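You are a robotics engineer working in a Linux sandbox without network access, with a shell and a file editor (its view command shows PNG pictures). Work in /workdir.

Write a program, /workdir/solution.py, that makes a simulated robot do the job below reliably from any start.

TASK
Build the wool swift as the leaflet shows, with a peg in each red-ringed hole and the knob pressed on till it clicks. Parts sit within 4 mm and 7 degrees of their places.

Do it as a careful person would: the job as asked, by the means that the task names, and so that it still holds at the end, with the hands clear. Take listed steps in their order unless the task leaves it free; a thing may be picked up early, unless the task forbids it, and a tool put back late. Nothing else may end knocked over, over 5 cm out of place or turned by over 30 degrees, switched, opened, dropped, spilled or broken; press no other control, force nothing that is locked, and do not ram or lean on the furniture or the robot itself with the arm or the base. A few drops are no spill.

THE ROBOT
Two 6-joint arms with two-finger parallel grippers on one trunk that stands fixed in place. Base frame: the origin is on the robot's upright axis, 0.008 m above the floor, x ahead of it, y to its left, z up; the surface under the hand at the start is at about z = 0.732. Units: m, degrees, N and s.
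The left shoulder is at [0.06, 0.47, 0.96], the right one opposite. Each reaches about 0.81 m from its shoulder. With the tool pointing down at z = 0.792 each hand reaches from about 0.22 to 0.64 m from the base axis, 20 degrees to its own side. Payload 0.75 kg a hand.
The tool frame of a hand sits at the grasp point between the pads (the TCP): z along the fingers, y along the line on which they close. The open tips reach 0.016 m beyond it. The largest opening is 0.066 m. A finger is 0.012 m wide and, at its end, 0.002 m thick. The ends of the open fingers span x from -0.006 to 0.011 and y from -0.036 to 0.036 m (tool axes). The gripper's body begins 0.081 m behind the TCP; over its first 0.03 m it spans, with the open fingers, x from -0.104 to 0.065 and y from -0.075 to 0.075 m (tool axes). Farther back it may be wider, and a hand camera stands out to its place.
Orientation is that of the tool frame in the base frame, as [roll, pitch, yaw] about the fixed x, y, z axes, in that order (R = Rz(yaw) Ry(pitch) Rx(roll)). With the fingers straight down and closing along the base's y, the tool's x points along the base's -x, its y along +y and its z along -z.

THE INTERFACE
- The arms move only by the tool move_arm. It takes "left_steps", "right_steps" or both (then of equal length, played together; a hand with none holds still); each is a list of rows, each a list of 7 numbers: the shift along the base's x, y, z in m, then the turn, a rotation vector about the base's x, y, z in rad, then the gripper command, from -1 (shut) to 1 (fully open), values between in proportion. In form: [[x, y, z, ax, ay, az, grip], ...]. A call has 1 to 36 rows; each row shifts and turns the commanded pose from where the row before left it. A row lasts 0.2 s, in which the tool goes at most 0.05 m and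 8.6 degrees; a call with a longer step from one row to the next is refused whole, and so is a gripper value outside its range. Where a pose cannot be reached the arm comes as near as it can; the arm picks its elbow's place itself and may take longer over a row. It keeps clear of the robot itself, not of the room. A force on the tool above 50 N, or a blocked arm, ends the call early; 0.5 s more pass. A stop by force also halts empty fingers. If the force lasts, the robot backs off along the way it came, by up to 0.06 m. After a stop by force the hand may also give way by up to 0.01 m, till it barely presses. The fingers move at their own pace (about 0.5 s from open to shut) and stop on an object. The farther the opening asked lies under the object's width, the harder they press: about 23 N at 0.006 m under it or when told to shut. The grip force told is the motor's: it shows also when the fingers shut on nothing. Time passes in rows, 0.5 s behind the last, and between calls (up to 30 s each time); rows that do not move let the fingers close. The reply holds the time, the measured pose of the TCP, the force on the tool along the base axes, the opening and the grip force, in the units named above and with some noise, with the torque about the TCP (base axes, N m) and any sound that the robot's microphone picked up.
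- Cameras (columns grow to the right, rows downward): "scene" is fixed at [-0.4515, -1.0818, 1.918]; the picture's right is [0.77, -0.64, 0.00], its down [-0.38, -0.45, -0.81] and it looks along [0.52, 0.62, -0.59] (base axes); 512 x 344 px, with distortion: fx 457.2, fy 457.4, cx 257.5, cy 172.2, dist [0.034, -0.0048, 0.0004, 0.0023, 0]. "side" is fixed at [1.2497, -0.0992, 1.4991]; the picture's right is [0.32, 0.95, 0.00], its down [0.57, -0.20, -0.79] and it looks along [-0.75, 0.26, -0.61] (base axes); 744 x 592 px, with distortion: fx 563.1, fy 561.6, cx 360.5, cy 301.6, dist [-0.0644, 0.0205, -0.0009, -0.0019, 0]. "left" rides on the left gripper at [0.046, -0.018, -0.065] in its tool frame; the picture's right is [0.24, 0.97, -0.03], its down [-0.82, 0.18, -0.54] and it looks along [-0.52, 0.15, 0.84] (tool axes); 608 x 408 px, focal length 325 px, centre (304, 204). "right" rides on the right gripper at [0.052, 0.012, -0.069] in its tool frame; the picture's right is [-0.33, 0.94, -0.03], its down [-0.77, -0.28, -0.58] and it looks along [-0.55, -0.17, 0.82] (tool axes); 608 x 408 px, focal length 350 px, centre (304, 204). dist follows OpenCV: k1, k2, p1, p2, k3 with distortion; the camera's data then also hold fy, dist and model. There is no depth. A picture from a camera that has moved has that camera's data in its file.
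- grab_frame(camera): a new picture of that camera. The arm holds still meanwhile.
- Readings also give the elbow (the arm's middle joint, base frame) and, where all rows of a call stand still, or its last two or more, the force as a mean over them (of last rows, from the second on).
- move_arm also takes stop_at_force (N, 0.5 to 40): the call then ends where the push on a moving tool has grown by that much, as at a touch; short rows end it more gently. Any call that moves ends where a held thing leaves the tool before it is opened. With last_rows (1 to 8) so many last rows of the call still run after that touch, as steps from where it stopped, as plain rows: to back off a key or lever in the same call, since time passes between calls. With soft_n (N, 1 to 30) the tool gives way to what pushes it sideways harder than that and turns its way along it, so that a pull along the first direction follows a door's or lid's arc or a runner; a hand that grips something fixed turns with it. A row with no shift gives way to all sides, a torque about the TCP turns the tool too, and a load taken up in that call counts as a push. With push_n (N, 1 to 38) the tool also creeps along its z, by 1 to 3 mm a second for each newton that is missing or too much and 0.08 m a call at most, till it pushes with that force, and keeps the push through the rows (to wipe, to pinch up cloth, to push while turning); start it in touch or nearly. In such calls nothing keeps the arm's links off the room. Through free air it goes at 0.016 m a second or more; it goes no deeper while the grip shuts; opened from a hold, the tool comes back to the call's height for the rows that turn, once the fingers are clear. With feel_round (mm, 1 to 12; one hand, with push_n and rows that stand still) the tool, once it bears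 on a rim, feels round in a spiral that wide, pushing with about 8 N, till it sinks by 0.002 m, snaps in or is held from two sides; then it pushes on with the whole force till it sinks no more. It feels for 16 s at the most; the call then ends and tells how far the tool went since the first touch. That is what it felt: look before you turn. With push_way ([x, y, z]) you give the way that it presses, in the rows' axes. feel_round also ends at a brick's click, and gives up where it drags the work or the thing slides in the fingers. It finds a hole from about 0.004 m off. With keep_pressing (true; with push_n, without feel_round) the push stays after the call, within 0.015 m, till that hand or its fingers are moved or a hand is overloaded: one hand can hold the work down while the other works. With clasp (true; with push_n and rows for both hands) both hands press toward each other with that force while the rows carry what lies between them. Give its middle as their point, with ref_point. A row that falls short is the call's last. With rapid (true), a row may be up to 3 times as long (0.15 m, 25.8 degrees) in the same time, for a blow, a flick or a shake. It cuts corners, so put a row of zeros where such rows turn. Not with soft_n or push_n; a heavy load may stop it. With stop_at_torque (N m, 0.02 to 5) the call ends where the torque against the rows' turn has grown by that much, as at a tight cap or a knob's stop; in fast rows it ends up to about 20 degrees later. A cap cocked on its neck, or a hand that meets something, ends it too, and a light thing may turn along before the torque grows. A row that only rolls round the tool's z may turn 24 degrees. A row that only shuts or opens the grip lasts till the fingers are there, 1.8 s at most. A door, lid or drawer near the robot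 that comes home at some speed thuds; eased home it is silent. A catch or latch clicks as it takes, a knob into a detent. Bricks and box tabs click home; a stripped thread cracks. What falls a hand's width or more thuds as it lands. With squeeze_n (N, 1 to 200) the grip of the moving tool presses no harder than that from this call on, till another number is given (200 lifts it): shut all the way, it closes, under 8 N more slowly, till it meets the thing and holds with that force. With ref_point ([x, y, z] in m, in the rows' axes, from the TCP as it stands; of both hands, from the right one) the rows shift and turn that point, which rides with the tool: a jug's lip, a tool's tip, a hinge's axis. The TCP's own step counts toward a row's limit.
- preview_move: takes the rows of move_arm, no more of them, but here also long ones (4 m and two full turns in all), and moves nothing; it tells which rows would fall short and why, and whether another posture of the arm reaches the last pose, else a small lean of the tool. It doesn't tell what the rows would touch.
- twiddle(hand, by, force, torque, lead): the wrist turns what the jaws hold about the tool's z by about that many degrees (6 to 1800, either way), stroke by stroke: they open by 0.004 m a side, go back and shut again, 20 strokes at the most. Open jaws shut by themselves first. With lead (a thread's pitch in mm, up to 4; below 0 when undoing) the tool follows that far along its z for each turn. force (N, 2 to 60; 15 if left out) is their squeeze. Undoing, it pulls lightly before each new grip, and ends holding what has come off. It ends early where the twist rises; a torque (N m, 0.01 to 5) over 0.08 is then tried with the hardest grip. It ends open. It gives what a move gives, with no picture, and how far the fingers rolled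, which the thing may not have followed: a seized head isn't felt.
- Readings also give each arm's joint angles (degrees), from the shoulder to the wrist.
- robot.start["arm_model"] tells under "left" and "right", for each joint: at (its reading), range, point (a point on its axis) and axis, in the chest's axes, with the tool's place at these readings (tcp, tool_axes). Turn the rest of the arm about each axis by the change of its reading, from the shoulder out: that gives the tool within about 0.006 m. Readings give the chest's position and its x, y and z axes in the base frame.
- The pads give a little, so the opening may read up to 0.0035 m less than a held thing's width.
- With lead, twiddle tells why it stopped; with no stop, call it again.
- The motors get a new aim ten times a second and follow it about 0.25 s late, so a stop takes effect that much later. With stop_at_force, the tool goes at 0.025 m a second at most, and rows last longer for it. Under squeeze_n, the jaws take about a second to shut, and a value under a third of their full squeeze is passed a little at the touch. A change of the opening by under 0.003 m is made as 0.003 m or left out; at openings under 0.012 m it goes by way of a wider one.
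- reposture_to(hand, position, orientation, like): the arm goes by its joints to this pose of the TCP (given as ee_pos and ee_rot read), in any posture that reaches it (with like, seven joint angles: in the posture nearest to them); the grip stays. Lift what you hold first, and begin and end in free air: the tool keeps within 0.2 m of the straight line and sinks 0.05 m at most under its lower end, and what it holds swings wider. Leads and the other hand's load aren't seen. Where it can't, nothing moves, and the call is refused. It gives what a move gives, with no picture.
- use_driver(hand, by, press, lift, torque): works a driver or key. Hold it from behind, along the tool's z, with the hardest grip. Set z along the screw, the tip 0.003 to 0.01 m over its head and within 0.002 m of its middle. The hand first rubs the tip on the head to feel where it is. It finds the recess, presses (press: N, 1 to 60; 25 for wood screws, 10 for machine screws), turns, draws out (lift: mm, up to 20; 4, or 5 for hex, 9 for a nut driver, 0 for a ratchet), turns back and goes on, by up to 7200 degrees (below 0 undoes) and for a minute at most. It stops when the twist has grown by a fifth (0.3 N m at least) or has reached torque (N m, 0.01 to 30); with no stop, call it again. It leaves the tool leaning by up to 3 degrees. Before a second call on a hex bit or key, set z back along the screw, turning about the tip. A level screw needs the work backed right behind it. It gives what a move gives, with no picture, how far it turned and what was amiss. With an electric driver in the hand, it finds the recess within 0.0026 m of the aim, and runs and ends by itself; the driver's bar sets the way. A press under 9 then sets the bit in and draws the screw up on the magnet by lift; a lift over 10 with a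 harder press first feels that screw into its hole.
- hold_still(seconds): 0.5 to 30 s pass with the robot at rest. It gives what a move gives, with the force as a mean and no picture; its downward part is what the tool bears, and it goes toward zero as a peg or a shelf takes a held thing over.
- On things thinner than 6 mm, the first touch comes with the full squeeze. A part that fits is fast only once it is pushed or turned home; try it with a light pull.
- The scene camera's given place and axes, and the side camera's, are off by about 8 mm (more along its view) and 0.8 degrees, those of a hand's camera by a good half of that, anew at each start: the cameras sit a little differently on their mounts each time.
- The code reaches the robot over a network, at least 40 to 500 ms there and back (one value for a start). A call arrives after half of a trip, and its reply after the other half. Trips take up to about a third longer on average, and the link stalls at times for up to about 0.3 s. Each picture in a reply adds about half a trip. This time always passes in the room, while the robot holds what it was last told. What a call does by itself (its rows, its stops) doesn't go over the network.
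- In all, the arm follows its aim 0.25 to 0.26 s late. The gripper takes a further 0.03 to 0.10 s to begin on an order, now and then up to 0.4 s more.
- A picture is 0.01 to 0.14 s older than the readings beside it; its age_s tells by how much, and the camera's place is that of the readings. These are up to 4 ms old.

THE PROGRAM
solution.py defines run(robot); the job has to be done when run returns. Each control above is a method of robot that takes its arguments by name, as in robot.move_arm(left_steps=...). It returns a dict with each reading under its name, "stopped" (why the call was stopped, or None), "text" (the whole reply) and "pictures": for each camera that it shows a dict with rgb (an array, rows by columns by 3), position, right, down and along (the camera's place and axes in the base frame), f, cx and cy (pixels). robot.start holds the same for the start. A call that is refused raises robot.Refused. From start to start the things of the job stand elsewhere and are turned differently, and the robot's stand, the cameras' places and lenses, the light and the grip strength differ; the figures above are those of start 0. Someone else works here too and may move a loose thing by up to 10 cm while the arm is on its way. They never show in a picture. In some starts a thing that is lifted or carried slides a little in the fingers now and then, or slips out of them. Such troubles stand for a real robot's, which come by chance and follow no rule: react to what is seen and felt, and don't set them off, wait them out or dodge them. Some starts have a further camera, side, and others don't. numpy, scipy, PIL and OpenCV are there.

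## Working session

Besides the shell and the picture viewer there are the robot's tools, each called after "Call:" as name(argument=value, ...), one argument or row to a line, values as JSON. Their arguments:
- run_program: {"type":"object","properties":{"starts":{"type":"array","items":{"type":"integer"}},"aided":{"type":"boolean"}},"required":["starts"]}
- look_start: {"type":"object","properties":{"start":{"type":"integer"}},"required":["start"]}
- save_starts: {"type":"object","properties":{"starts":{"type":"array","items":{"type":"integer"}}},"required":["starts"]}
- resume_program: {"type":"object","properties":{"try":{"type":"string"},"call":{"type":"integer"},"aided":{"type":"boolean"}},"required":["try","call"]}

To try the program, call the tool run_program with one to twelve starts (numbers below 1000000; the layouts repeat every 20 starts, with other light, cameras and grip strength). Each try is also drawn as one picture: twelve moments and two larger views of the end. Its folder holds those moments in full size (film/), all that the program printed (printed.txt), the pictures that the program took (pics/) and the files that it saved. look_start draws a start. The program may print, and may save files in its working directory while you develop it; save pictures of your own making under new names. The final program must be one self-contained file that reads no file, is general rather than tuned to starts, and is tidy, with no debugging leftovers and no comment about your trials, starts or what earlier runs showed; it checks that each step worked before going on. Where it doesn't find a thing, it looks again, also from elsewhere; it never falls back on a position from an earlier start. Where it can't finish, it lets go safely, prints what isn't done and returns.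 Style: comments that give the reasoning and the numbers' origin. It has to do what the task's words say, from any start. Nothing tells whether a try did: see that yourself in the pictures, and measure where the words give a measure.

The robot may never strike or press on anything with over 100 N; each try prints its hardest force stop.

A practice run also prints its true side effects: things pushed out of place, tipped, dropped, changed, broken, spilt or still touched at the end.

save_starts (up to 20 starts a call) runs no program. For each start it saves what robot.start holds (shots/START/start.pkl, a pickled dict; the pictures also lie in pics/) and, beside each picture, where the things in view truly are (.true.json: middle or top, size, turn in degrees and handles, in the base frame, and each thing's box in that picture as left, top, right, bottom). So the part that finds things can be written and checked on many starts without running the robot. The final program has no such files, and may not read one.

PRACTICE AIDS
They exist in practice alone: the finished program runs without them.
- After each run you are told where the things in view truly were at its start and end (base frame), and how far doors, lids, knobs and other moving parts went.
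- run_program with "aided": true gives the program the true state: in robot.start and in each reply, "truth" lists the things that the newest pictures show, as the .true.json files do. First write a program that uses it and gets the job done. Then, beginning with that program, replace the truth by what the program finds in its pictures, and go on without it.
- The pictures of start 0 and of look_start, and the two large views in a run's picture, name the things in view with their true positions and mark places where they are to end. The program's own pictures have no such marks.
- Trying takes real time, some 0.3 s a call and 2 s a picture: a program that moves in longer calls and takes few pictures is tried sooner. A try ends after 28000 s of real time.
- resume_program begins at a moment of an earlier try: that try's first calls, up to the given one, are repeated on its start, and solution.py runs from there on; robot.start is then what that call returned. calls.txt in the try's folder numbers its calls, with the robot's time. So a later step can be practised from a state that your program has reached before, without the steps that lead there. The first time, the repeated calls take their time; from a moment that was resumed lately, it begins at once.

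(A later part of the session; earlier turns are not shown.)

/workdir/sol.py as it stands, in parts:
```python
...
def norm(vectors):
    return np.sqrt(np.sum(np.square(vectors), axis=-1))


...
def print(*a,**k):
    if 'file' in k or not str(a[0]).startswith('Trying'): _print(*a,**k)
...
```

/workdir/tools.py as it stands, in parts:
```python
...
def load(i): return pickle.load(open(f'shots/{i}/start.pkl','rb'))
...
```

Call:
run_program(
  starts=[262,264,265,267,268,270,274,275,277,279],
  aided=false,
)

```text
start 262: the program ran to its end; ended at 1551 s after 943 calls; force stops 0; side effects: none; picture: runs/047_start262/film.png
truly, at the start (base frame, m): swift foot middle [0.355, 0.055, 0.768], turned 168.0 degrees; cross foot middle [0.458, 0.347, 0.768], turned 171.0 degrees; steel spindle middle [0.318, -0.099, 0.79], turned -156.0 degrees; nylon bush middle [0.474, -0.289, 0.764], turned -100.0 degrees; swift arm middle [0.45, 0.453, 0.766], turned 0.0 degrees; swift arm middle [0.489, 0.58, 0.757], turned 176.0 degrees; skein peg middle [0.456, -0.137, 0.81], turned 135.0 degrees; skein peg middle [0.533, -0.136, 0.81], turned -111.0 degrees; skein peg middle [0.456, -0.204, 0.81], turned -53.0 degrees; skein peg middle [0.533, -0.203, 0.81], turned 119.0 degrees; red knob middle [0.422, -0.101, 0.769], turned -46.0 degrees; green work board middle [0.411, 0.132, 0.763], turned -90.0 degrees
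truly, at the end (base frame, m): swift foot middle [0.373, 0.097, 0.768], turned 70.0 degrees; cross foot middle [0.373, 0.097, 0.768], turned 160.0 degrees; steel spindle middle [0.373, 0.097, 0.794], turned 165.0 degrees; nylon bush middle [0.373, 0.097, 0.788], turned -116.0 degrees; swift arm middle [0.373, 0.097, 0.805], turned -72.0 degrees; swift arm middle [0.373, 0.097, 0.805], turned -162.0 degrees; skein peg middle [0.476, 0.131, 0.854], turned 85.0 degrees; skein peg middle [0.407, -0.006, 0.854], turned -79.0 degrees; skein peg middle [0.338, 0.201, 0.854], turned -80.0 degrees; skein peg middle [0.27, 0.063, 0.854], turned 141.0 degrees; red knob middle [0.373, 0.097, 0.828], turned -13.0 degrees; green work board middle [0.411, 0.132, 0.763], turned -90.0 degrees
Trying again: the light arm has moved.
The swift is built.

start 264: the program ran to its end; ended at 1293 s after 707 calls; force stops 0; side effects: none; picture: runs/047_start264/film.png
truly, at the start (base frame, m): swift foot middle [0.554, -0.017, 0.769], turned -21.0 degrees; cross foot middle [0.499, 0.15, 0.769], turned -163.0 degrees; steel spindle middle [0.414, -0.301, 0.791], turned -48.0 degrees; nylon bush middle [0.469, -0.184, 0.765], turned -95.0 degrees; swift arm middle [0.549, 0.344, 0.767], turned -164.0 degrees; swift arm middle [0.517, 0.247, 0.767], turned 177.0 degrees; skein peg middle [0.528, -0.331, 0.811], turned -93.0 degrees; skein peg middle [0.604, -0.336, 0.811], turned -93.0 degrees; skein peg middle [0.524, -0.398, 0.811], turned 13.0 degrees; skein peg middle [0.601, -0.403, 0.811], turned -3.0 degrees; red knob middle [0.499, -0.253, 0.769], turned -30.0 degrees; green work board middle [0.5, -0.06, 0.763], turned -93.0 degrees
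truly, at the end (base frame, m): swift foot middle [0.431, -0.041, 0.769], turned -121.0 degrees; cross foot middle [0.431, -0.041, 0.769], turned 149.0 degrees; steel spindle middle [0.431, -0.041, 0.794], turned 48.0 degrees; nylon bush middle [0.431, -0.041, 0.788], turned -101.0 degrees; swift arm middle [0.431, -0.041, 0.805], turned 100.0 degrees; swift arm middle [0.431, -0.041, 0.805], turned -171.0 degrees; skein peg middle [0.325, -0.059, 0.855], turned -43.0 degrees; skein peg middle [0.45, -0.148, 0.855], turned -88.0 degrees; skein peg middle [0.412, 0.066, 0.855], turned 20.0 degrees; skein peg middle [0.538, -0.023, 0.855], turned -17.0 degrees; red knob middle [0.431, -0.041, 0.829], turned 60.0 degrees; green work board middle [0.5, -0.06, 0.763], turned -93.0 degrees
The swift is built.

start 265: the program ran to its end; ended at 1273 s after 889 calls; force stops 0; side effects: none; picture: runs/047_start265/film.png
truly, at the start (base frame, m): swift foot middle [0.526, 0.096, 0.765], turned -13.0 degrees; cross foot middle [0.482, 0.346, 0.765], turned 11.0 degrees; steel spindle middle [0.395, -0.188, 0.786], turned -29.0 degrees; nylon bush middle [0.452, -0.14, 0.761], turned -161.0 degrees; swift arm middle [0.483, 0.499, 0.753], turned -179.0 degrees; swift arm middle [0.506, 0.41, 0.763], turned -169.0 degrees; skein peg middle [0.508, -0.214, 0.806], turned 41.0 degrees; skein peg middle [0.584, -0.216, 0.806], turned -99.0 degrees; skein peg middle [0.507, -0.281, 0.806], turned 174.0 degrees; skein peg middle [0.582, -0.283, 0.806], turned -140.0 degrees; red knob middle [0.38, -0.103, 0.765], turned -138.0 degrees; green work board middle [0.472, 0.052, 0.759], turned -91.0 degrees
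truly, at the end (base frame, m): swift foot middle [0.43, 0.064, 0.765], turned -129.0 degrees; cross foot middle [0.43, 0.064, 0.765], turned -39.0 degrees; steel spindle middle [0.43, 0.064, 0.79], turned 40.0 degrees; nylon bush middle [0.43, 0.064, 0.784], turned -103.0 degrees; swift arm middle [0.431, 0.064, 0.801], turned 94.0 degrees; swift arm middle [0.43, 0.064, 0.801], turned -176.0 degrees; skein peg middle [0.323, 0.057, 0.85], turned 135.0 degrees; skein peg middle [0.437, -0.042, 0.85], turned -71.0 degrees; skein peg middle [0.424, 0.172, 0.85], turned 136.0 degrees; skein peg middle [0.537, 0.071, 0.85], turned -174.0 degrees; red knob middle [0.43, 0.064, 0.824], turned -69.0 degrees
truly, parts that move: brown pizza box lid flap turns from 90 (shut) to 0 (open) degrees: -0 at the start, -0 to -0 on the way, -0 at the end
The swift is built.

start 267: the program ran to its end; ended at 1221 s after 805 calls; force stops 0; side effects: none; picture: runs/047_start267/film.png
truly, at the start (base frame, m): swift foot middle [0.341, 0.111, 0.76], turned -132.0 degrees; cross foot middle [0.416, 0.254, 0.76], turned 179.0 degrees; steel spindle middle [0.399, -0.211, 0.782], turned -4.0 degrees; nylon bush middle [0.46, -0.356, 0.757], turned 39.0 degrees; swift arm middle [0.417, 0.308, 0.759], turned -176.0 degrees; swift arm middle [0.49, 0.432, 0.757], turned 172.0 degrees; skein peg middle [0.496, -0.251, 0.801], turned 154.0 degrees; skein peg middle [0.571, -0.246, 0.801], turned -86.0 degrees; skein peg middle [0.5, -0.316, 0.801], turned -86.0 degrees; skein peg middle [0.575, -0.311, 0.801], turned -32.0 degrees; red knob middle [0.319, -0.131, 0.761], turned 56.0 degrees; green work board middle [0.437, 0.008, 0.755], turned -86.0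 degrees; yellow long-sleeved top middle [0.747, -0.135, 0.769], its own corners (two of the hem, then the upper outer ends) [[0.718, -0.217, 0.742], [0.667, -0.079, 0.744], [0.736, -0.04, 0.75], [0.767, -0.13, 0.743]], the middle of its top edge [0.785, -0.105, 0.764], 17% lying open
truly, at the end (base frame, m): swift foot middle [0.458, -0.039, 0.76], turned -120.0 degrees; cross foot middle [0.458, -0.039, 0.76], turned -30.0 degrees; steel spindle middle [0.458, -0.039, 0.785], turned 66.0 degrees; nylon bush middle [0.457, -0.039, 0.779], turned -13.0 degrees; swift arm middle [0.458, -0.039, 0.796], turned -79.0 degrees; swift arm middle [0.458, -0.038, 0.796], turned 10.0 degrees; skein peg middle [0.354, -0.057, 0.845], turned 117.0 degrees; skein peg middle [0.478, -0.143, 0.844], turned -76.0 degrees; skein peg middle [0.438, 0.065, 0.844], turned -86.0 degrees; skein peg middle [0.563, -0.019, 0.844], turned -43.0 degrees; red knob middle [0.458, -0.039, 0.819], turned -18.0 degrees
The swift is built.

start 268: the program ran to its end; ended at 1372 s after 853 calls; force stops 0; side effects: none; picture: runs/047_start268/film.png
truly, at the start (base frame, m): swift foot middle [0.478, -0.116, 0.766], turned -142.0 degrees; cross foot middle [0.521, 0.149, 0.766], turned -172.0 degrees; steel spindle middle [0.434, -0.296, 0.789], turned 9.0 degrees; nylon bush middle [0.517, -0.262, 0.762], turned 125.0 degrees; swift arm middle [0.537, 0.334, 0.764], turned -4.0 degrees; swift arm middle [0.537, 0.219, 0.764], turned -178.0 degrees; skein peg middle [0.552, -0.354, 0.81], turned 116.0 degrees; skein peg middle [0.632, -0.358, 0.81], turned -31.0 degrees; skein peg middle [0.548, -0.424, 0.81], turned -108.0 degrees; skein peg middle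 [0.628, -0.428, 0.81], turned -153.0 degrees; red knob middle [0.494, -0.483, 0.767], turned -65.0 degrees; green work board middle [0.522, -0.072, 0.76], turned -93.0 degrees
truly, at the end (base frame, m): swift foot middle [0.457, -0.036, 0.766], turned -130.0 degrees; cross foot middle [0.457, -0.036, 0.766], turned 140.0 degrees; steel spindle middle [0.457, -0.036, 0.793], turned 102.0 degrees; nylon bush middle [0.456, -0.036, 0.786], turned -154.0 degrees; swift arm middle [0.458, -0.036, 0.804], turned -89.0 degrees; swift arm middle [0.458, -0.036, 0.804], turned -179.0 degrees; skein peg middle [0.345, -0.037, 0.856], turned 167.0 degrees; skein peg middle [0.46, -0.149, 0.855], turned -42.0 degrees; skein peg middle [0.455, 0.076, 0.855], turned -103.0 degrees; skein peg middle [0.57, -0.035, 0.855], turned -172.0 degrees; red knob middle [0.457, -0.036, 0.829], turned -34.0 degrees; green work board middle [0.522, -0.072, 0.76], turned -93.0 degrees
The swift is built.

start 270: the program ran to its end; ended at 1114 s after 782 calls; force stops 0; side effects: none; picture: runs/047_start270/film.png
truly, at the start (base frame, m): swift foot middle [0.501, 0.102, 0.759], turned -136.0 degrees; cross foot middle [0.414, 0.36, 0.759], turned -13.0 degrees; steel spindle middle [0.39, -0.109, 0.78], turned 86.0 degrees; nylon bush middle [0.529, -0.063, 0.755], turned -177.0 degrees; swift arm middle [0.412, 0.428, 0.757], turned 175.0 degrees; swift arm middle [0.391, 0.515, 0.757], turned -175.0 degrees; skein peg middle [0.504, -0.121, 0.799], turned -60.0 degrees; skein peg middle [0.577, -0.114, 0.799], turned 106.0 degrees; skein peg middle [0.51, -0.186, 0.799], turned -134.0 degrees; skein peg middle [0.573, -0.206, 0.798], turned 35.0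 degrees; red knob middle [0.578, -0.311, 0.75], turned 177.0 degrees; green work board middle [0.436, 0.133, 0.753], turned -84.0 degrees
truly, at the end (base frame, m): swift foot middle [0.398, 0.064, 0.759], turned 70.0 degrees; cross foot middle [0.398, 0.064, 0.759], turned -20.0 degrees; steel spindle middle [0.398, 0.064, 0.783], turned 160.0 degrees; nylon bush middle [0.399, 0.064, 0.777], turned 116.0 degrees; swift arm middle [0.399, 0.064, 0.794], turned 110.0 degrees; swift arm middle [0.398, 0.065, 0.794], turned 19.0 degrees; skein peg middle [0.497, 0.099, 0.842], turned -15.0 degrees; skein peg middle [0.434, -0.034, 0.842], turned 93.0 degrees; skein peg middle [0.363, 0.163, 0.842], turned -137.0 degrees; skein peg middle [0.299, 0.03, 0.842], turned 37.0 degrees; red knob middle [0.399, 0.064, 0.817], turned -179.0 degrees; green work board middle [0.436, 0.133, 0.753], turned -84.0 degrees
The swift is built.

start 274: the program ran to its end; ended at 1133 s after 784 calls; force stops 0; side effects: none; picture: runs/047_start274/film.png
truly, at the start (base frame, m): swift foot middle [0.491, 0.09, 0.758], turned 90.0 degrees; cross foot middle [0.43, 0.293, 0.758], turned 177.0 degrees; steel spindle middle [0.412, -0.184, 0.78], turned -103.0 degrees; nylon bush middle [0.447, -0.151, 0.755], turned -89.0 degrees; swift arm middle [0.478, 0.35, 0.757], turned 166.0 degrees; swift arm middle [0.569, 0.5, 0.754], turned 22.0 degrees; skein peg middle [0.525, -0.212, 0.8], turned -92.0 degrees; skein peg middle [0.6, -0.215, 0.8], turned 5.0 degrees; skein peg middle [0.522, -0.279, 0.8], turned -92.0 degrees; skein peg middle [0.598, -0.282, 0.8], turned -92.0 degrees; red knob middle [0.601, -0.133, 0.759], turned 130.0 degrees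; green work board middle [0.492, 0.054, 0.753], turned -92.0 degrees
truly, at the end (base frame, m): swift foot middle [0.417, 0.019, 0.758], turned 50.0 degrees; cross foot middle [0.417, 0.019, 0.758], turned 140.0 degrees; steel spindle middle [0.417, 0.019, 0.784], turned -29.0 degrees; nylon bush middle [0.416, 0.019, 0.777], turned -52.0 degrees; swift arm middle [0.417, 0.019, 0.794], turned 91.0 degrees; swift arm middle [0.417, 0.019, 0.794], turned 2.0 degrees; skein peg middle [0.311, 0.015, 0.844], turned -28.0 degrees; skein peg middle [0.418, -0.088, 0.843], turned -20.0 degrees; skein peg middle [0.416, 0.126, 0.843], turned -121.0 degrees; skein peg middle [0.524, 0.022, 0.842], turned -116.0 degrees; red knob middle [0.417, 0.019, 0.818], turned 170.0 degrees
The swift is built.

start 275: the program ran to its end; ended at 2504 s after 1197 calls; force stops 0; side effects: none; picture: runs/047_start275/film.png
truly, at the start (base frame, m): swift foot middle [0.46, -0.06, 0.763], turned 24.0 degrees; cross foot middle [0.55, 0.204, 0.763], turned -166.0 degrees; steel spindle middle [0.435, -0.259, 0.785], turned 131.0 degrees; nylon bush middle [0.628, -0.231, 0.759], turned 82.0 degrees; swift arm middle [0.586, 0.282, 0.761], turned -171.0 degrees; swift arm middle [0.639, 0.389, 0.761], turned -172.0 degrees; skein peg middle [0.574, -0.296, 0.806], turned -177.0 degrees; skein peg middle [0.653, -0.3, 0.806], turned 92.0 degrees; skein peg middle [0.57, -0.365, 0.806], turned 149.0 degrees; skein peg middle [0.649, -0.369, 0.806], turned -94.0 degrees; red knob middle [0.508, -0.389, 0.763], turned -128.0 degrees; green work board middle [0.547, -0.017, 0.757], turned -94.0 degrees
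truly, at the end (base frame, m): swift foot middle [0.483, -0.035, 0.763], turned 50.0 degrees; cross foot middle [0.482, -0.036, 0.763], turned 140.0 degrees; steel spindle middle [0.483, -0.035, 0.789], turned 106.0 degrees; nylon bush middle [0.483, -0.036, 0.783], turned 119.0 degrees; swift arm middle [0.483, -0.036, 0.8], turned 106.0 degrees; swift arm middle [0.483, -0.036, 0.8], turned -164.0 degrees; skein peg middle [0.179, -0.054, 0.054], turned -166.0 degrees; skein peg middle [0.513, -0.143, 0.851], turned 93.0 degrees; skein peg middle [0.452, 0.071, 0.851], turned -163.0 degrees; skein peg middle [0.782, -0.056, 0.75], turned -15.0 degrees; red knob middle [0.483, -0.035, 0.825], turned -152.0 degrees
Trying again: the peg 3 is not seen in its seat.
Trying again: the peg 2 is nowhere to be seen.
Trying again: no grip takes the peg 3 to its seat.
Trying again: no grip takes the peg 3 to its seat.
Trying again: no grip takes the peg 3 to its seat.
Trying again: no grip takes the peg 3 to its seat.
Trying again: no grip takes the peg 3 to its seat.
Trying again: the peg 2 is nowhere to be seen.
Trying again: no grip takes the peg 3 to its seat.
Trying again: no grip takes the peg 3 to its seat.
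Trying again: no grip takes the peg 3 to its seat.
Trying again: no grip takes the peg 3 to its seat.
Not mounted: peg 2, peg 3.

start 277: the program ran to its end; ended at 1243 s after 812 calls; force stops 0; side effects: none; picture: runs/047_start277/film.png
truly, at the start (base frame, m): swift foot middle [0.462, 0.069, 0.771], turned 42.0 degrees; cross foot middle [0.444, 0.252, 0.771], turned -177.0 degrees; steel spindle middle [0.29, -0.268, 0.793], turned 48.0 degrees; nylon bush middle [0.278, -0.15, 0.767], turned 66.0 degrees; swift arm middle [0.394, 0.442, 0.759], turned 1.0 degrees; swift arm middle [0.495, 0.358, 0.769], turned 170.0 degrees; skein peg middle [0.43, -0.284, 0.814], turned 101.0 degrees; skein peg middle [0.508, -0.285, 0.814], turned -174.0 degrees; skein peg middle [0.429, -0.353, 0.814], turned -135.0 degrees; skein peg middle [0.507, -0.354, 0.814], turned -2.0 degrees; red knob middle [0.364, -0.409, 0.771], turned -50.0 degrees; green work board middle [0.39, -0.01, 0.765], turned -91.0 degrees; folded blue top middle [0.696, -0.438, 0.787]; green shorts middle [0.693, 0.106, 0.782], its own corners (two of the hem, then the upper outer ends) [[0.741, 0.066, 0.751], [0.723, 0.176, 0.751], [0.746, 0.193, 0.775], [0.784, 0.062, 0.754]], the middle of its top edge [0.703, 0.192, 0.795], 20% lying open; folded blue top middle [0.705, -0.439, 0.762]; yellow long-sleeved top middle [0.683, -0.19, 0.779], its own corners (two of the hem, then the upper outer ends) [[0.648, -0.27, 0.751], [0.608, -0.128, 0.753], [0.679, -0.094, 0.76], [0.704, -0.187, 0.753]], the middle of its top edge [0.723, -0.163, 0.773], 17% lying open
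truly, at the end (base frame, m): swift foot middle [0.435, -0.042, 0.771], turned 60.0 degrees; cross foot middle [0.434, -0.042, 0.771], turned 150.0 degrees; steel spindle middle [0.435, -0.043, 0.797], turned -19.0 degrees; nylon bush middle [0.435, -0.043, 0.791], turned 59.0 degrees; swift arm middle [0.435, -0.043, 0.808], turned 102.0 degrees; swift arm middle [0.434, -0.043, 0.808], turned 12.0 degrees; skein peg middle [0.326, -0.065, 0.858], turned 134.0 degrees; skein peg middle [0.457, -0.151, 0.859], turned -136.0 degrees; skein peg middle [0.412, 0.065, 0.859], turned -136.0 degrees; skein peg middle [0.542, -0.021, 0.859], turned -19.0 degrees; red knob middle [0.435, -0.043, 0.832], turned -93.0 degrees; green work board middle [0.389, -0.01, 0.765], turned -91.0 degrees; folded blue top middle [0.696, -0.438, 0.787]
The swift is built.

start 279: the program ran to its end; ended at 1315 s after 783 calls; force stops 0; side effects: none; picture: runs/047_start279/film.png
truly, at the start (base frame, m): swift foot middle [0.457, 0.122, 0.762], turned -99.0 degrees; cross foot middle [0.328, 0.325, 0.762], turned -179.0 degrees; steel spindle middle [0.3, -0.164, 0.783], turned -123.0 degrees; nylon bush middle [0.344, -0.119, 0.758], turned -168.0 degrees; swift arm middle [0.347, 0.405, 0.76], turned 167.0 degrees; swift arm middle [0.369, 0.538, 0.757], turned -155.0 degrees; skein peg middle [0.415, -0.18, 0.803], turned -121.0 degrees; skein peg middle [0.491, -0.174, 0.803], turned -86.0 degrees; skein peg middle [0.42, -0.246, 0.803], turned 74.0 degrees; skein peg middle [0.496, -0.24, 0.803], turned 16.0 degrees; red knob middle [0.324, -0.355, 0.753], turned -78.0 degrees; green work board middle [0.353, 0.082, 0.756], turned -86.0 degrees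; folded blue top middle [0.696, -0.32, 0.779]; yellow long-sleeved top middle [0.672, -0.073, 0.77], its own corners (two of the hem, then the upper outer ends) [[0.644, -0.156, 0.743], [0.59, -0.019, 0.745], [0.659, 0.022, 0.751], [0.692, -0.068, 0.745]], the middle of its top edge [0.709, -0.043, 0.765], 17% lying open; folded blue top middle [0.701, -0.327, 0.754]
truly, at the end (base frame, m): swift foot middle [0.371, 0.055, 0.762], turned -131.0 degrees; cross foot middle [0.371, 0.055, 0.762], turned 139.0 degrees; steel spindle middle [0.371, 0.055, 0.787], turned -58.0 degrees; nylon bush middle [0.371, 0.055, 0.781], turned -114.0 degrees; swift arm middle [0.371, 0.055, 0.798], turned 87.0 degrees; swift arm middle [0.372, 0.055, 0.798], turned 177.0 degrees; skein peg middle [0.265, 0.06, 0.847], turned -14.0 degrees; skein peg middle [0.366, -0.052, 0.847], turned -50.0 degrees; skein peg middle [0.377, 0.161, 0.847], turned 44.0 degrees; skein peg middle [0.478, 0.05, 0.847], turned -13.0 degrees; red knob middle [0.371, 0.055, 0.821], turned -99.0 degrees; green work board middle [0.353, 0.082, 0.756], turned -86.0 degrees; green shorts middle [0.654, 0.222, 0.772], its own corners (two of the hem, then the upper outer ends) [[0.705, 0.187, 0.742], [0.677, 0.295, 0.742], [0.698, 0.314, 0.766], [0.749, 0.187, 0.746]], the middle of its top edge [0.655, 0.308, 0.785], 20% lying open; folded blue top middle [0.696, -0.32, 0.779]
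The swift is built.
```

```bash
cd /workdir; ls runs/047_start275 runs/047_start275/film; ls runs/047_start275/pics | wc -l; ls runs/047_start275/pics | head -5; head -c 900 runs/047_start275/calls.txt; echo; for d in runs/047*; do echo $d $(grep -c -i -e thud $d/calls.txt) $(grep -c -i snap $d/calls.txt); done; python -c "
from PIL import Image; print(Image.open('runs/047_start262/film.png').size)"
```

```text
runs/047_start275:
calls.txt
film
film.png
pics
printed.txt
solution.py

runs/047_start275/film:
00_0s.png
01_56s.png
02_108s.png
03_219s.png
04_350s.png
05_542s.png
06_877s.png
07_1085s.png
08_1344s.png
09_1657s.png
10_2071s.png
11_2504s.png
796
000_left.json
000_left.png
000_right.json
000_right.png
000_scene.json
1 2.4 s move_arm
2 4.5 s move_arm
3 4.6 s grab_frame
4 7.5 s move_arm
5 7.6 s grab_frame
6 10.1 s move_arm
7 10.3 s grab_frame
8 13.6 s move_arm
9 13.7 s grab_frame
10 17.4 s move_arm
11 17.6 s grab_frame
12 19.5 s move_arm
13 19.6 s grab_frame
14 22.6 s move_arm
15 22.7 s grab_frame
16 25.4 s move_arm
17 25.5 s grab_frame
18 28.8 s move_arm
19 29.0 s grab_frame
20 31.5 s move_arm
21 31.6 s grab_frame
22 35.1 s move_arm
23 35.4 s grab_frame
24 41.1 s move_arm
25 41.2 s grab_frame
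26 48.5 s move_arm
27 48.7 s grab_frame
28 52.9 s move_arm
29 53.0 s grab_frame
30 56.3 s move_arm
31 56.6 s grab_frame
32 59.6 s move_arm
33 59.7 s grab_frame
34 62.2 s move_arm
35 62.4 s grab_frame
36 65.7 s move_arm
37 65.8 s grab_frame
38 69.5 s move_arm
39 69.7 s grab_frame
40 71.6 s move_arm
41 71.7 s grab_frame
42 74.6 s move_arm
43 74.8 s grab_frame
44 77.5 s move_arm
45 77.6 s grab_frame
46 80.9 s move_
runs/047_start262 0 0
runs/047_start264 0 0
runs/047_start265 0 0
runs/047_start267 0 0
runs/047_start268 0 0
runs/047_start270 0 0
runs/047_start274 0 0
runs/047_start275 0 0
runs/047_start277 0 0
runs/047_start279 0 0
(1280, 1000)
```

View /workdir/runs/047_start262/film.png

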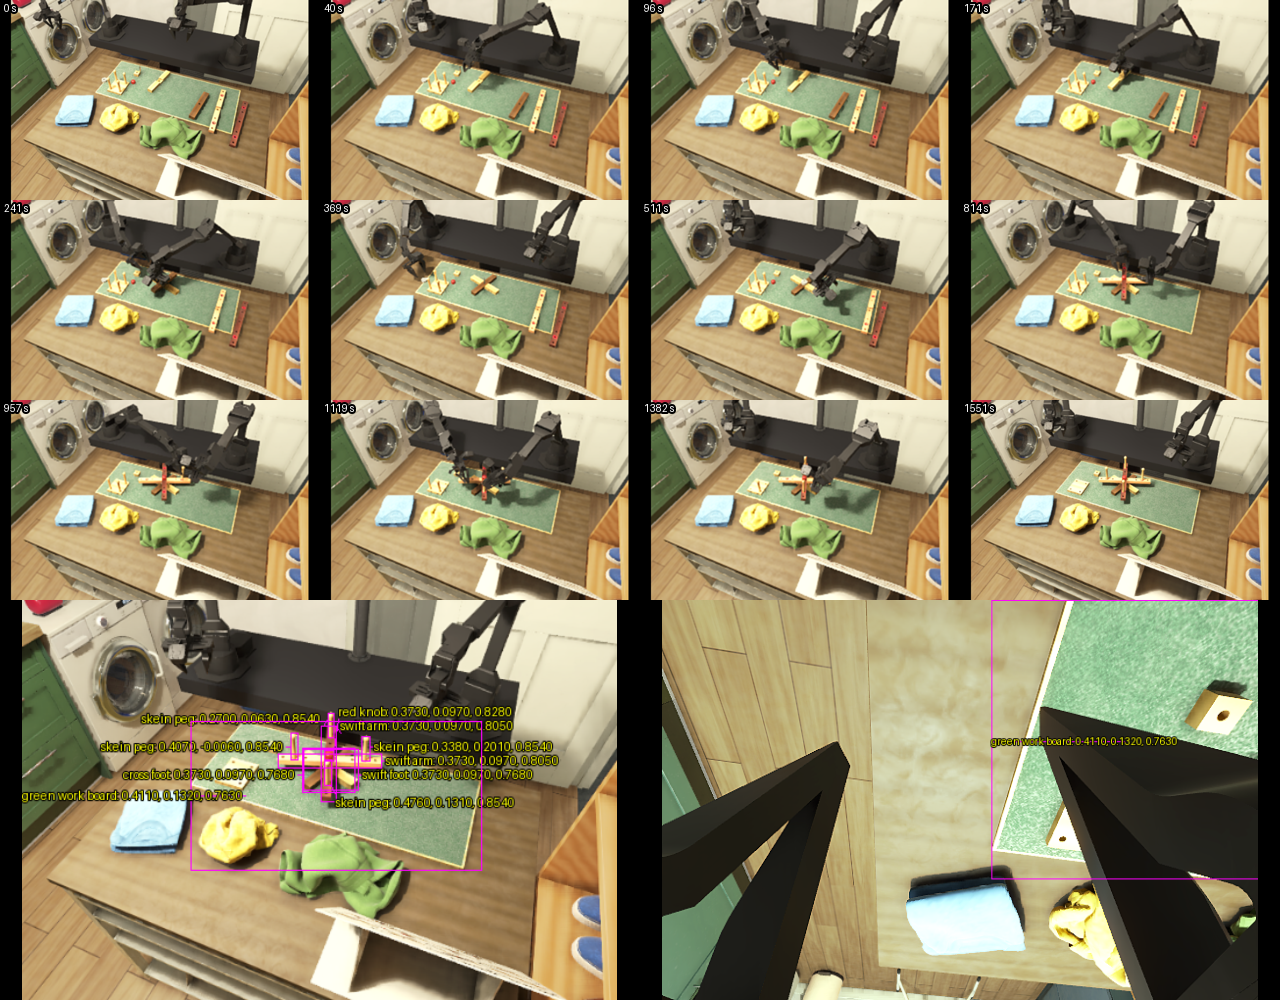

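```bash
cd /workdir && cmp solution.py final047.py && python - <<'E'
import glob,cv2,numpy as np,os
T=[]
for d in sorted(glob.glob('runs/047*')):
    P=sorted(glob.glob(d+'/pics/*.png'),key=lambda p:int(os.path.basename(p).split('_')[0]))
    im=cv2.resize(cv2.imread(P[-3]),(480,322),interpolation=cv2.INTER_AREA); cv2.putText(im,d[-3:],(8,26),0,.9,(255,0,255),2); T.append(im)
T+=[np.zeros_like(T[0])]*2
cv2.imwrite('v/end047.png',np.vstack([np.hstack(T[i:i+3]) for i in range(0,12,3)]))
E
```

```text
(no output)
```

View /workdir/v/end047.png

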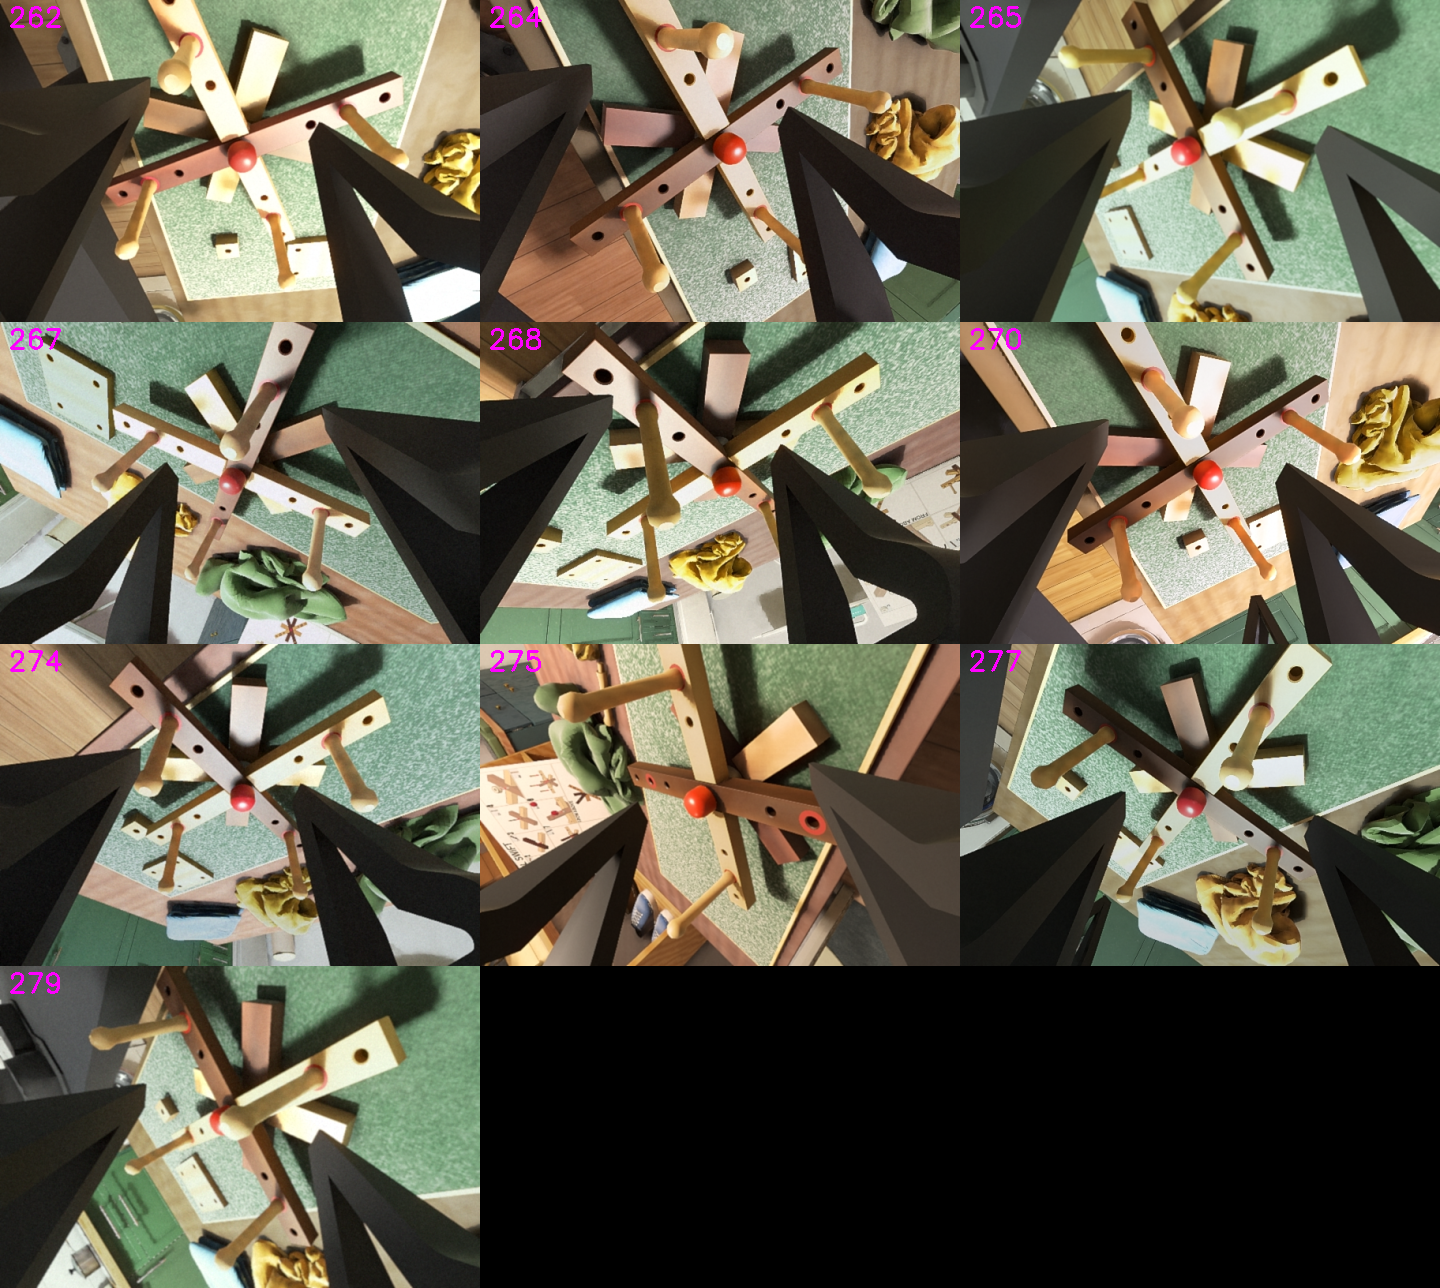

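```bash
cd /workdir && python - <<'E'
import glob,json,os,numpy as np
d='runs/047_start275'
P=sorted(glob.glob(d+'/pics/*.json'),key=lambda p:int(os.path.basename(p).split('_')[0]))
G=[l.split() for l in open(d+'/calls.txt') if 'grab' in l]
print(len(P),len(G),os.path.basename(P[-1]))
P=P[len(P)-len(G):]; last={}; run=0; out=[]
for p,g in zip(P,G):
    j=json.load(open(p)); n=os.path.basename(p)[:-5]; h=n.split('_')[1]; pos=np.array(j['position'])
    same=h in last and np.linalg.norm(pos-last[h])<.02; last[h]=pos
    if same: run+=1
    else:
        if run>=2: print('still for',run,'pictures, then',n,'call',g[0],g[1],'s',pos.round(2))
        run=0
E
```

```text
398 394 1264_left.json
still for 16 pictures, then 470_right call 427 659.5 s [ 0.37 -0.01  0.94]
still for 24 pictures, then 565_right call 519 762.1 s [ 0.28 -0.02  0.99]
still for 2 pictures, then 643_right call 594 881.7 s [ 0.49 -0.13  0.93]
still for 14 pictures, then 800_left call 746 1144.0 s [0.5  0.19 0.88]
still for 8 pictures, then 1047_right call 985 1804.9 s [ 0.4  -0.16  0.97]
```

```bash
cd /workdir && python - <<'E'
import glob,os,cv2,numpy as np
d='runs/047_start275'; num=lambda p:int(os.path.basename(p).split('_')[0])
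P=[p for p in sorted(glob.glob(d+'/pics/*.png'),key=num) if 590<=num(p)<=648][-12:]
T=[]
for p in P:
    im=cv2.resize(cv2.imread(p),(480,322),interpolation=cv2.INTER_AREA); cv2.putText(im,os.path.basename(p)[:-4],(8,26),0,.8,(255,0,255),2); T.append(im)
T+=[np.zeros_like(T[0])]*(-len(T)%3)
cv2.imwrite('v/a.png',np.vstack([np.hstack(T[i:i+3]) for i in range(0,len(T),3)]))
E
sed -n 578,597p runs/047_start275/calls.txt | tr '\n' ';'
```

```text
578 855.8 s move_arm;579 856.7 s move_arm;580 857.5 s move_arm;581 858.6 s move_arm;582 860.2 s move_arm;583 865.2 s move_arm;584 865.3 s grab_frame;585 870.5 s move_arm;586 872.3 s move_arm;587 872.4 s grab_frame;588 876.8 s move_arm;589 876.9 s grab_frame;590 877.3 s grab_frame;591 877.5 s grab_frame;592 879.4 s move_arm;593 881.6 s move_arm;594 881.7 s grab_frame;595 881.9 s grab_frame;596 885.4 s move_arm;597 888.7 s move_arm;
```

View /workdir/v/a.png

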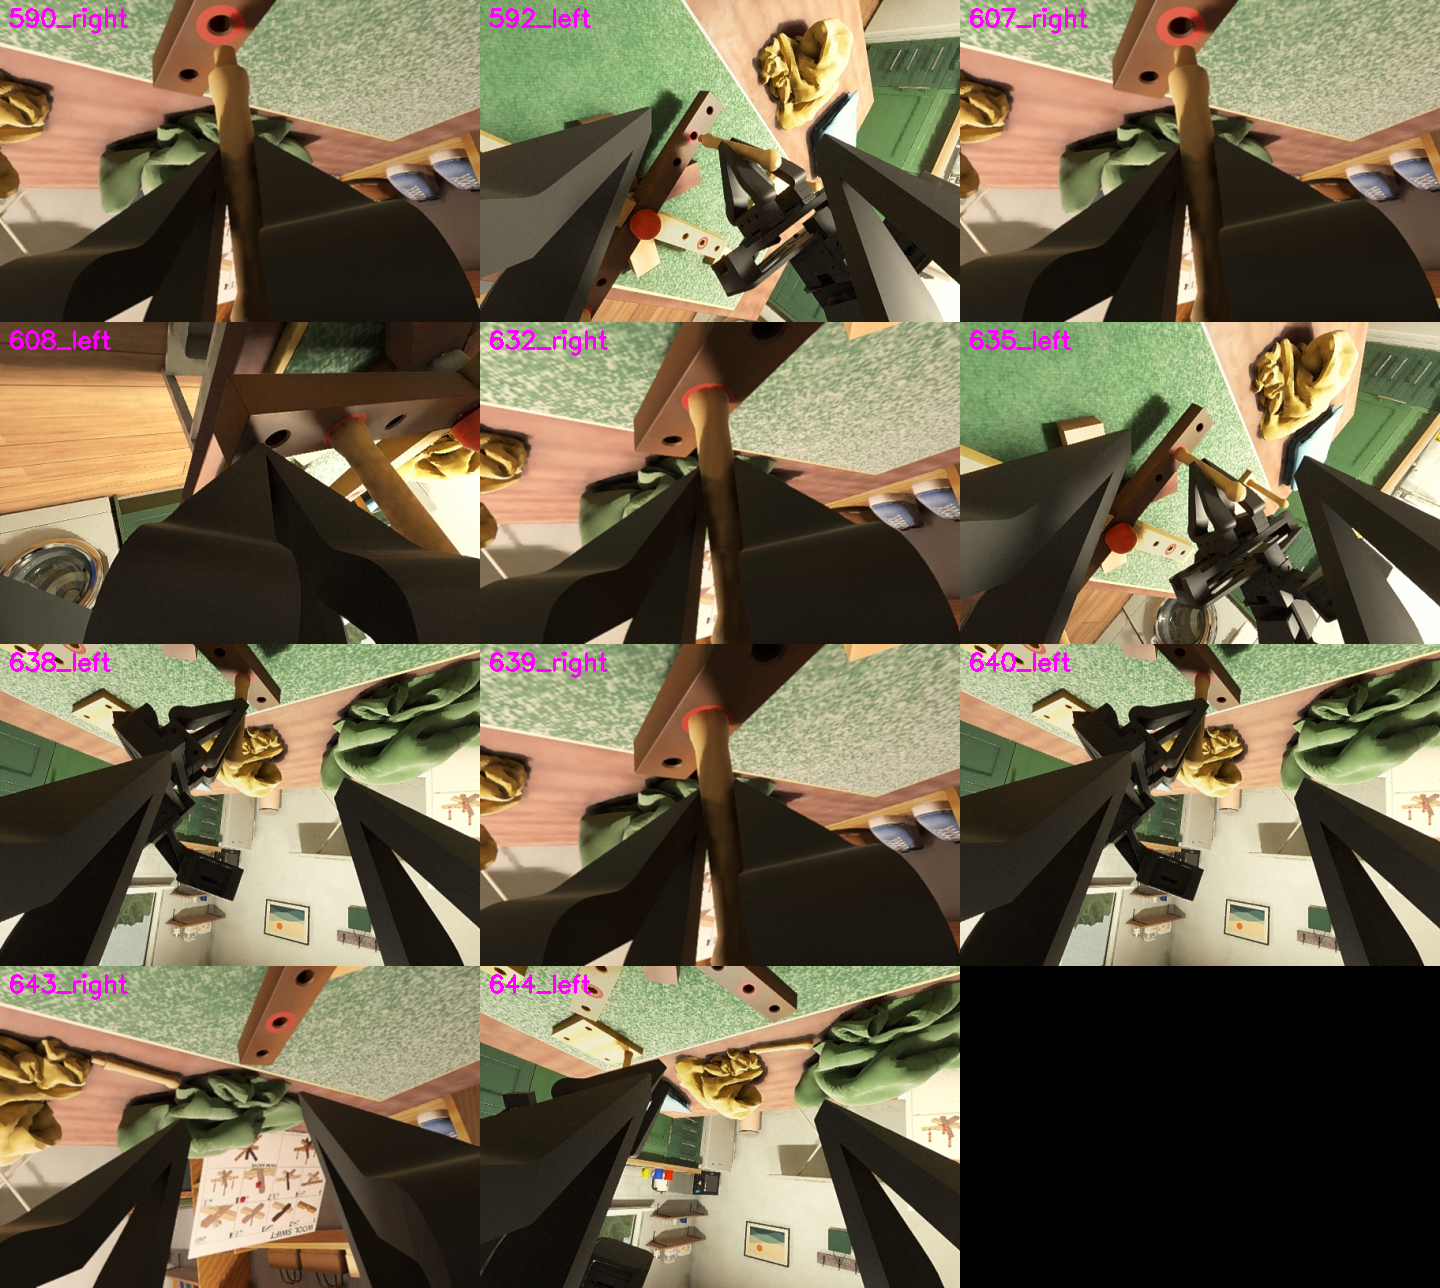

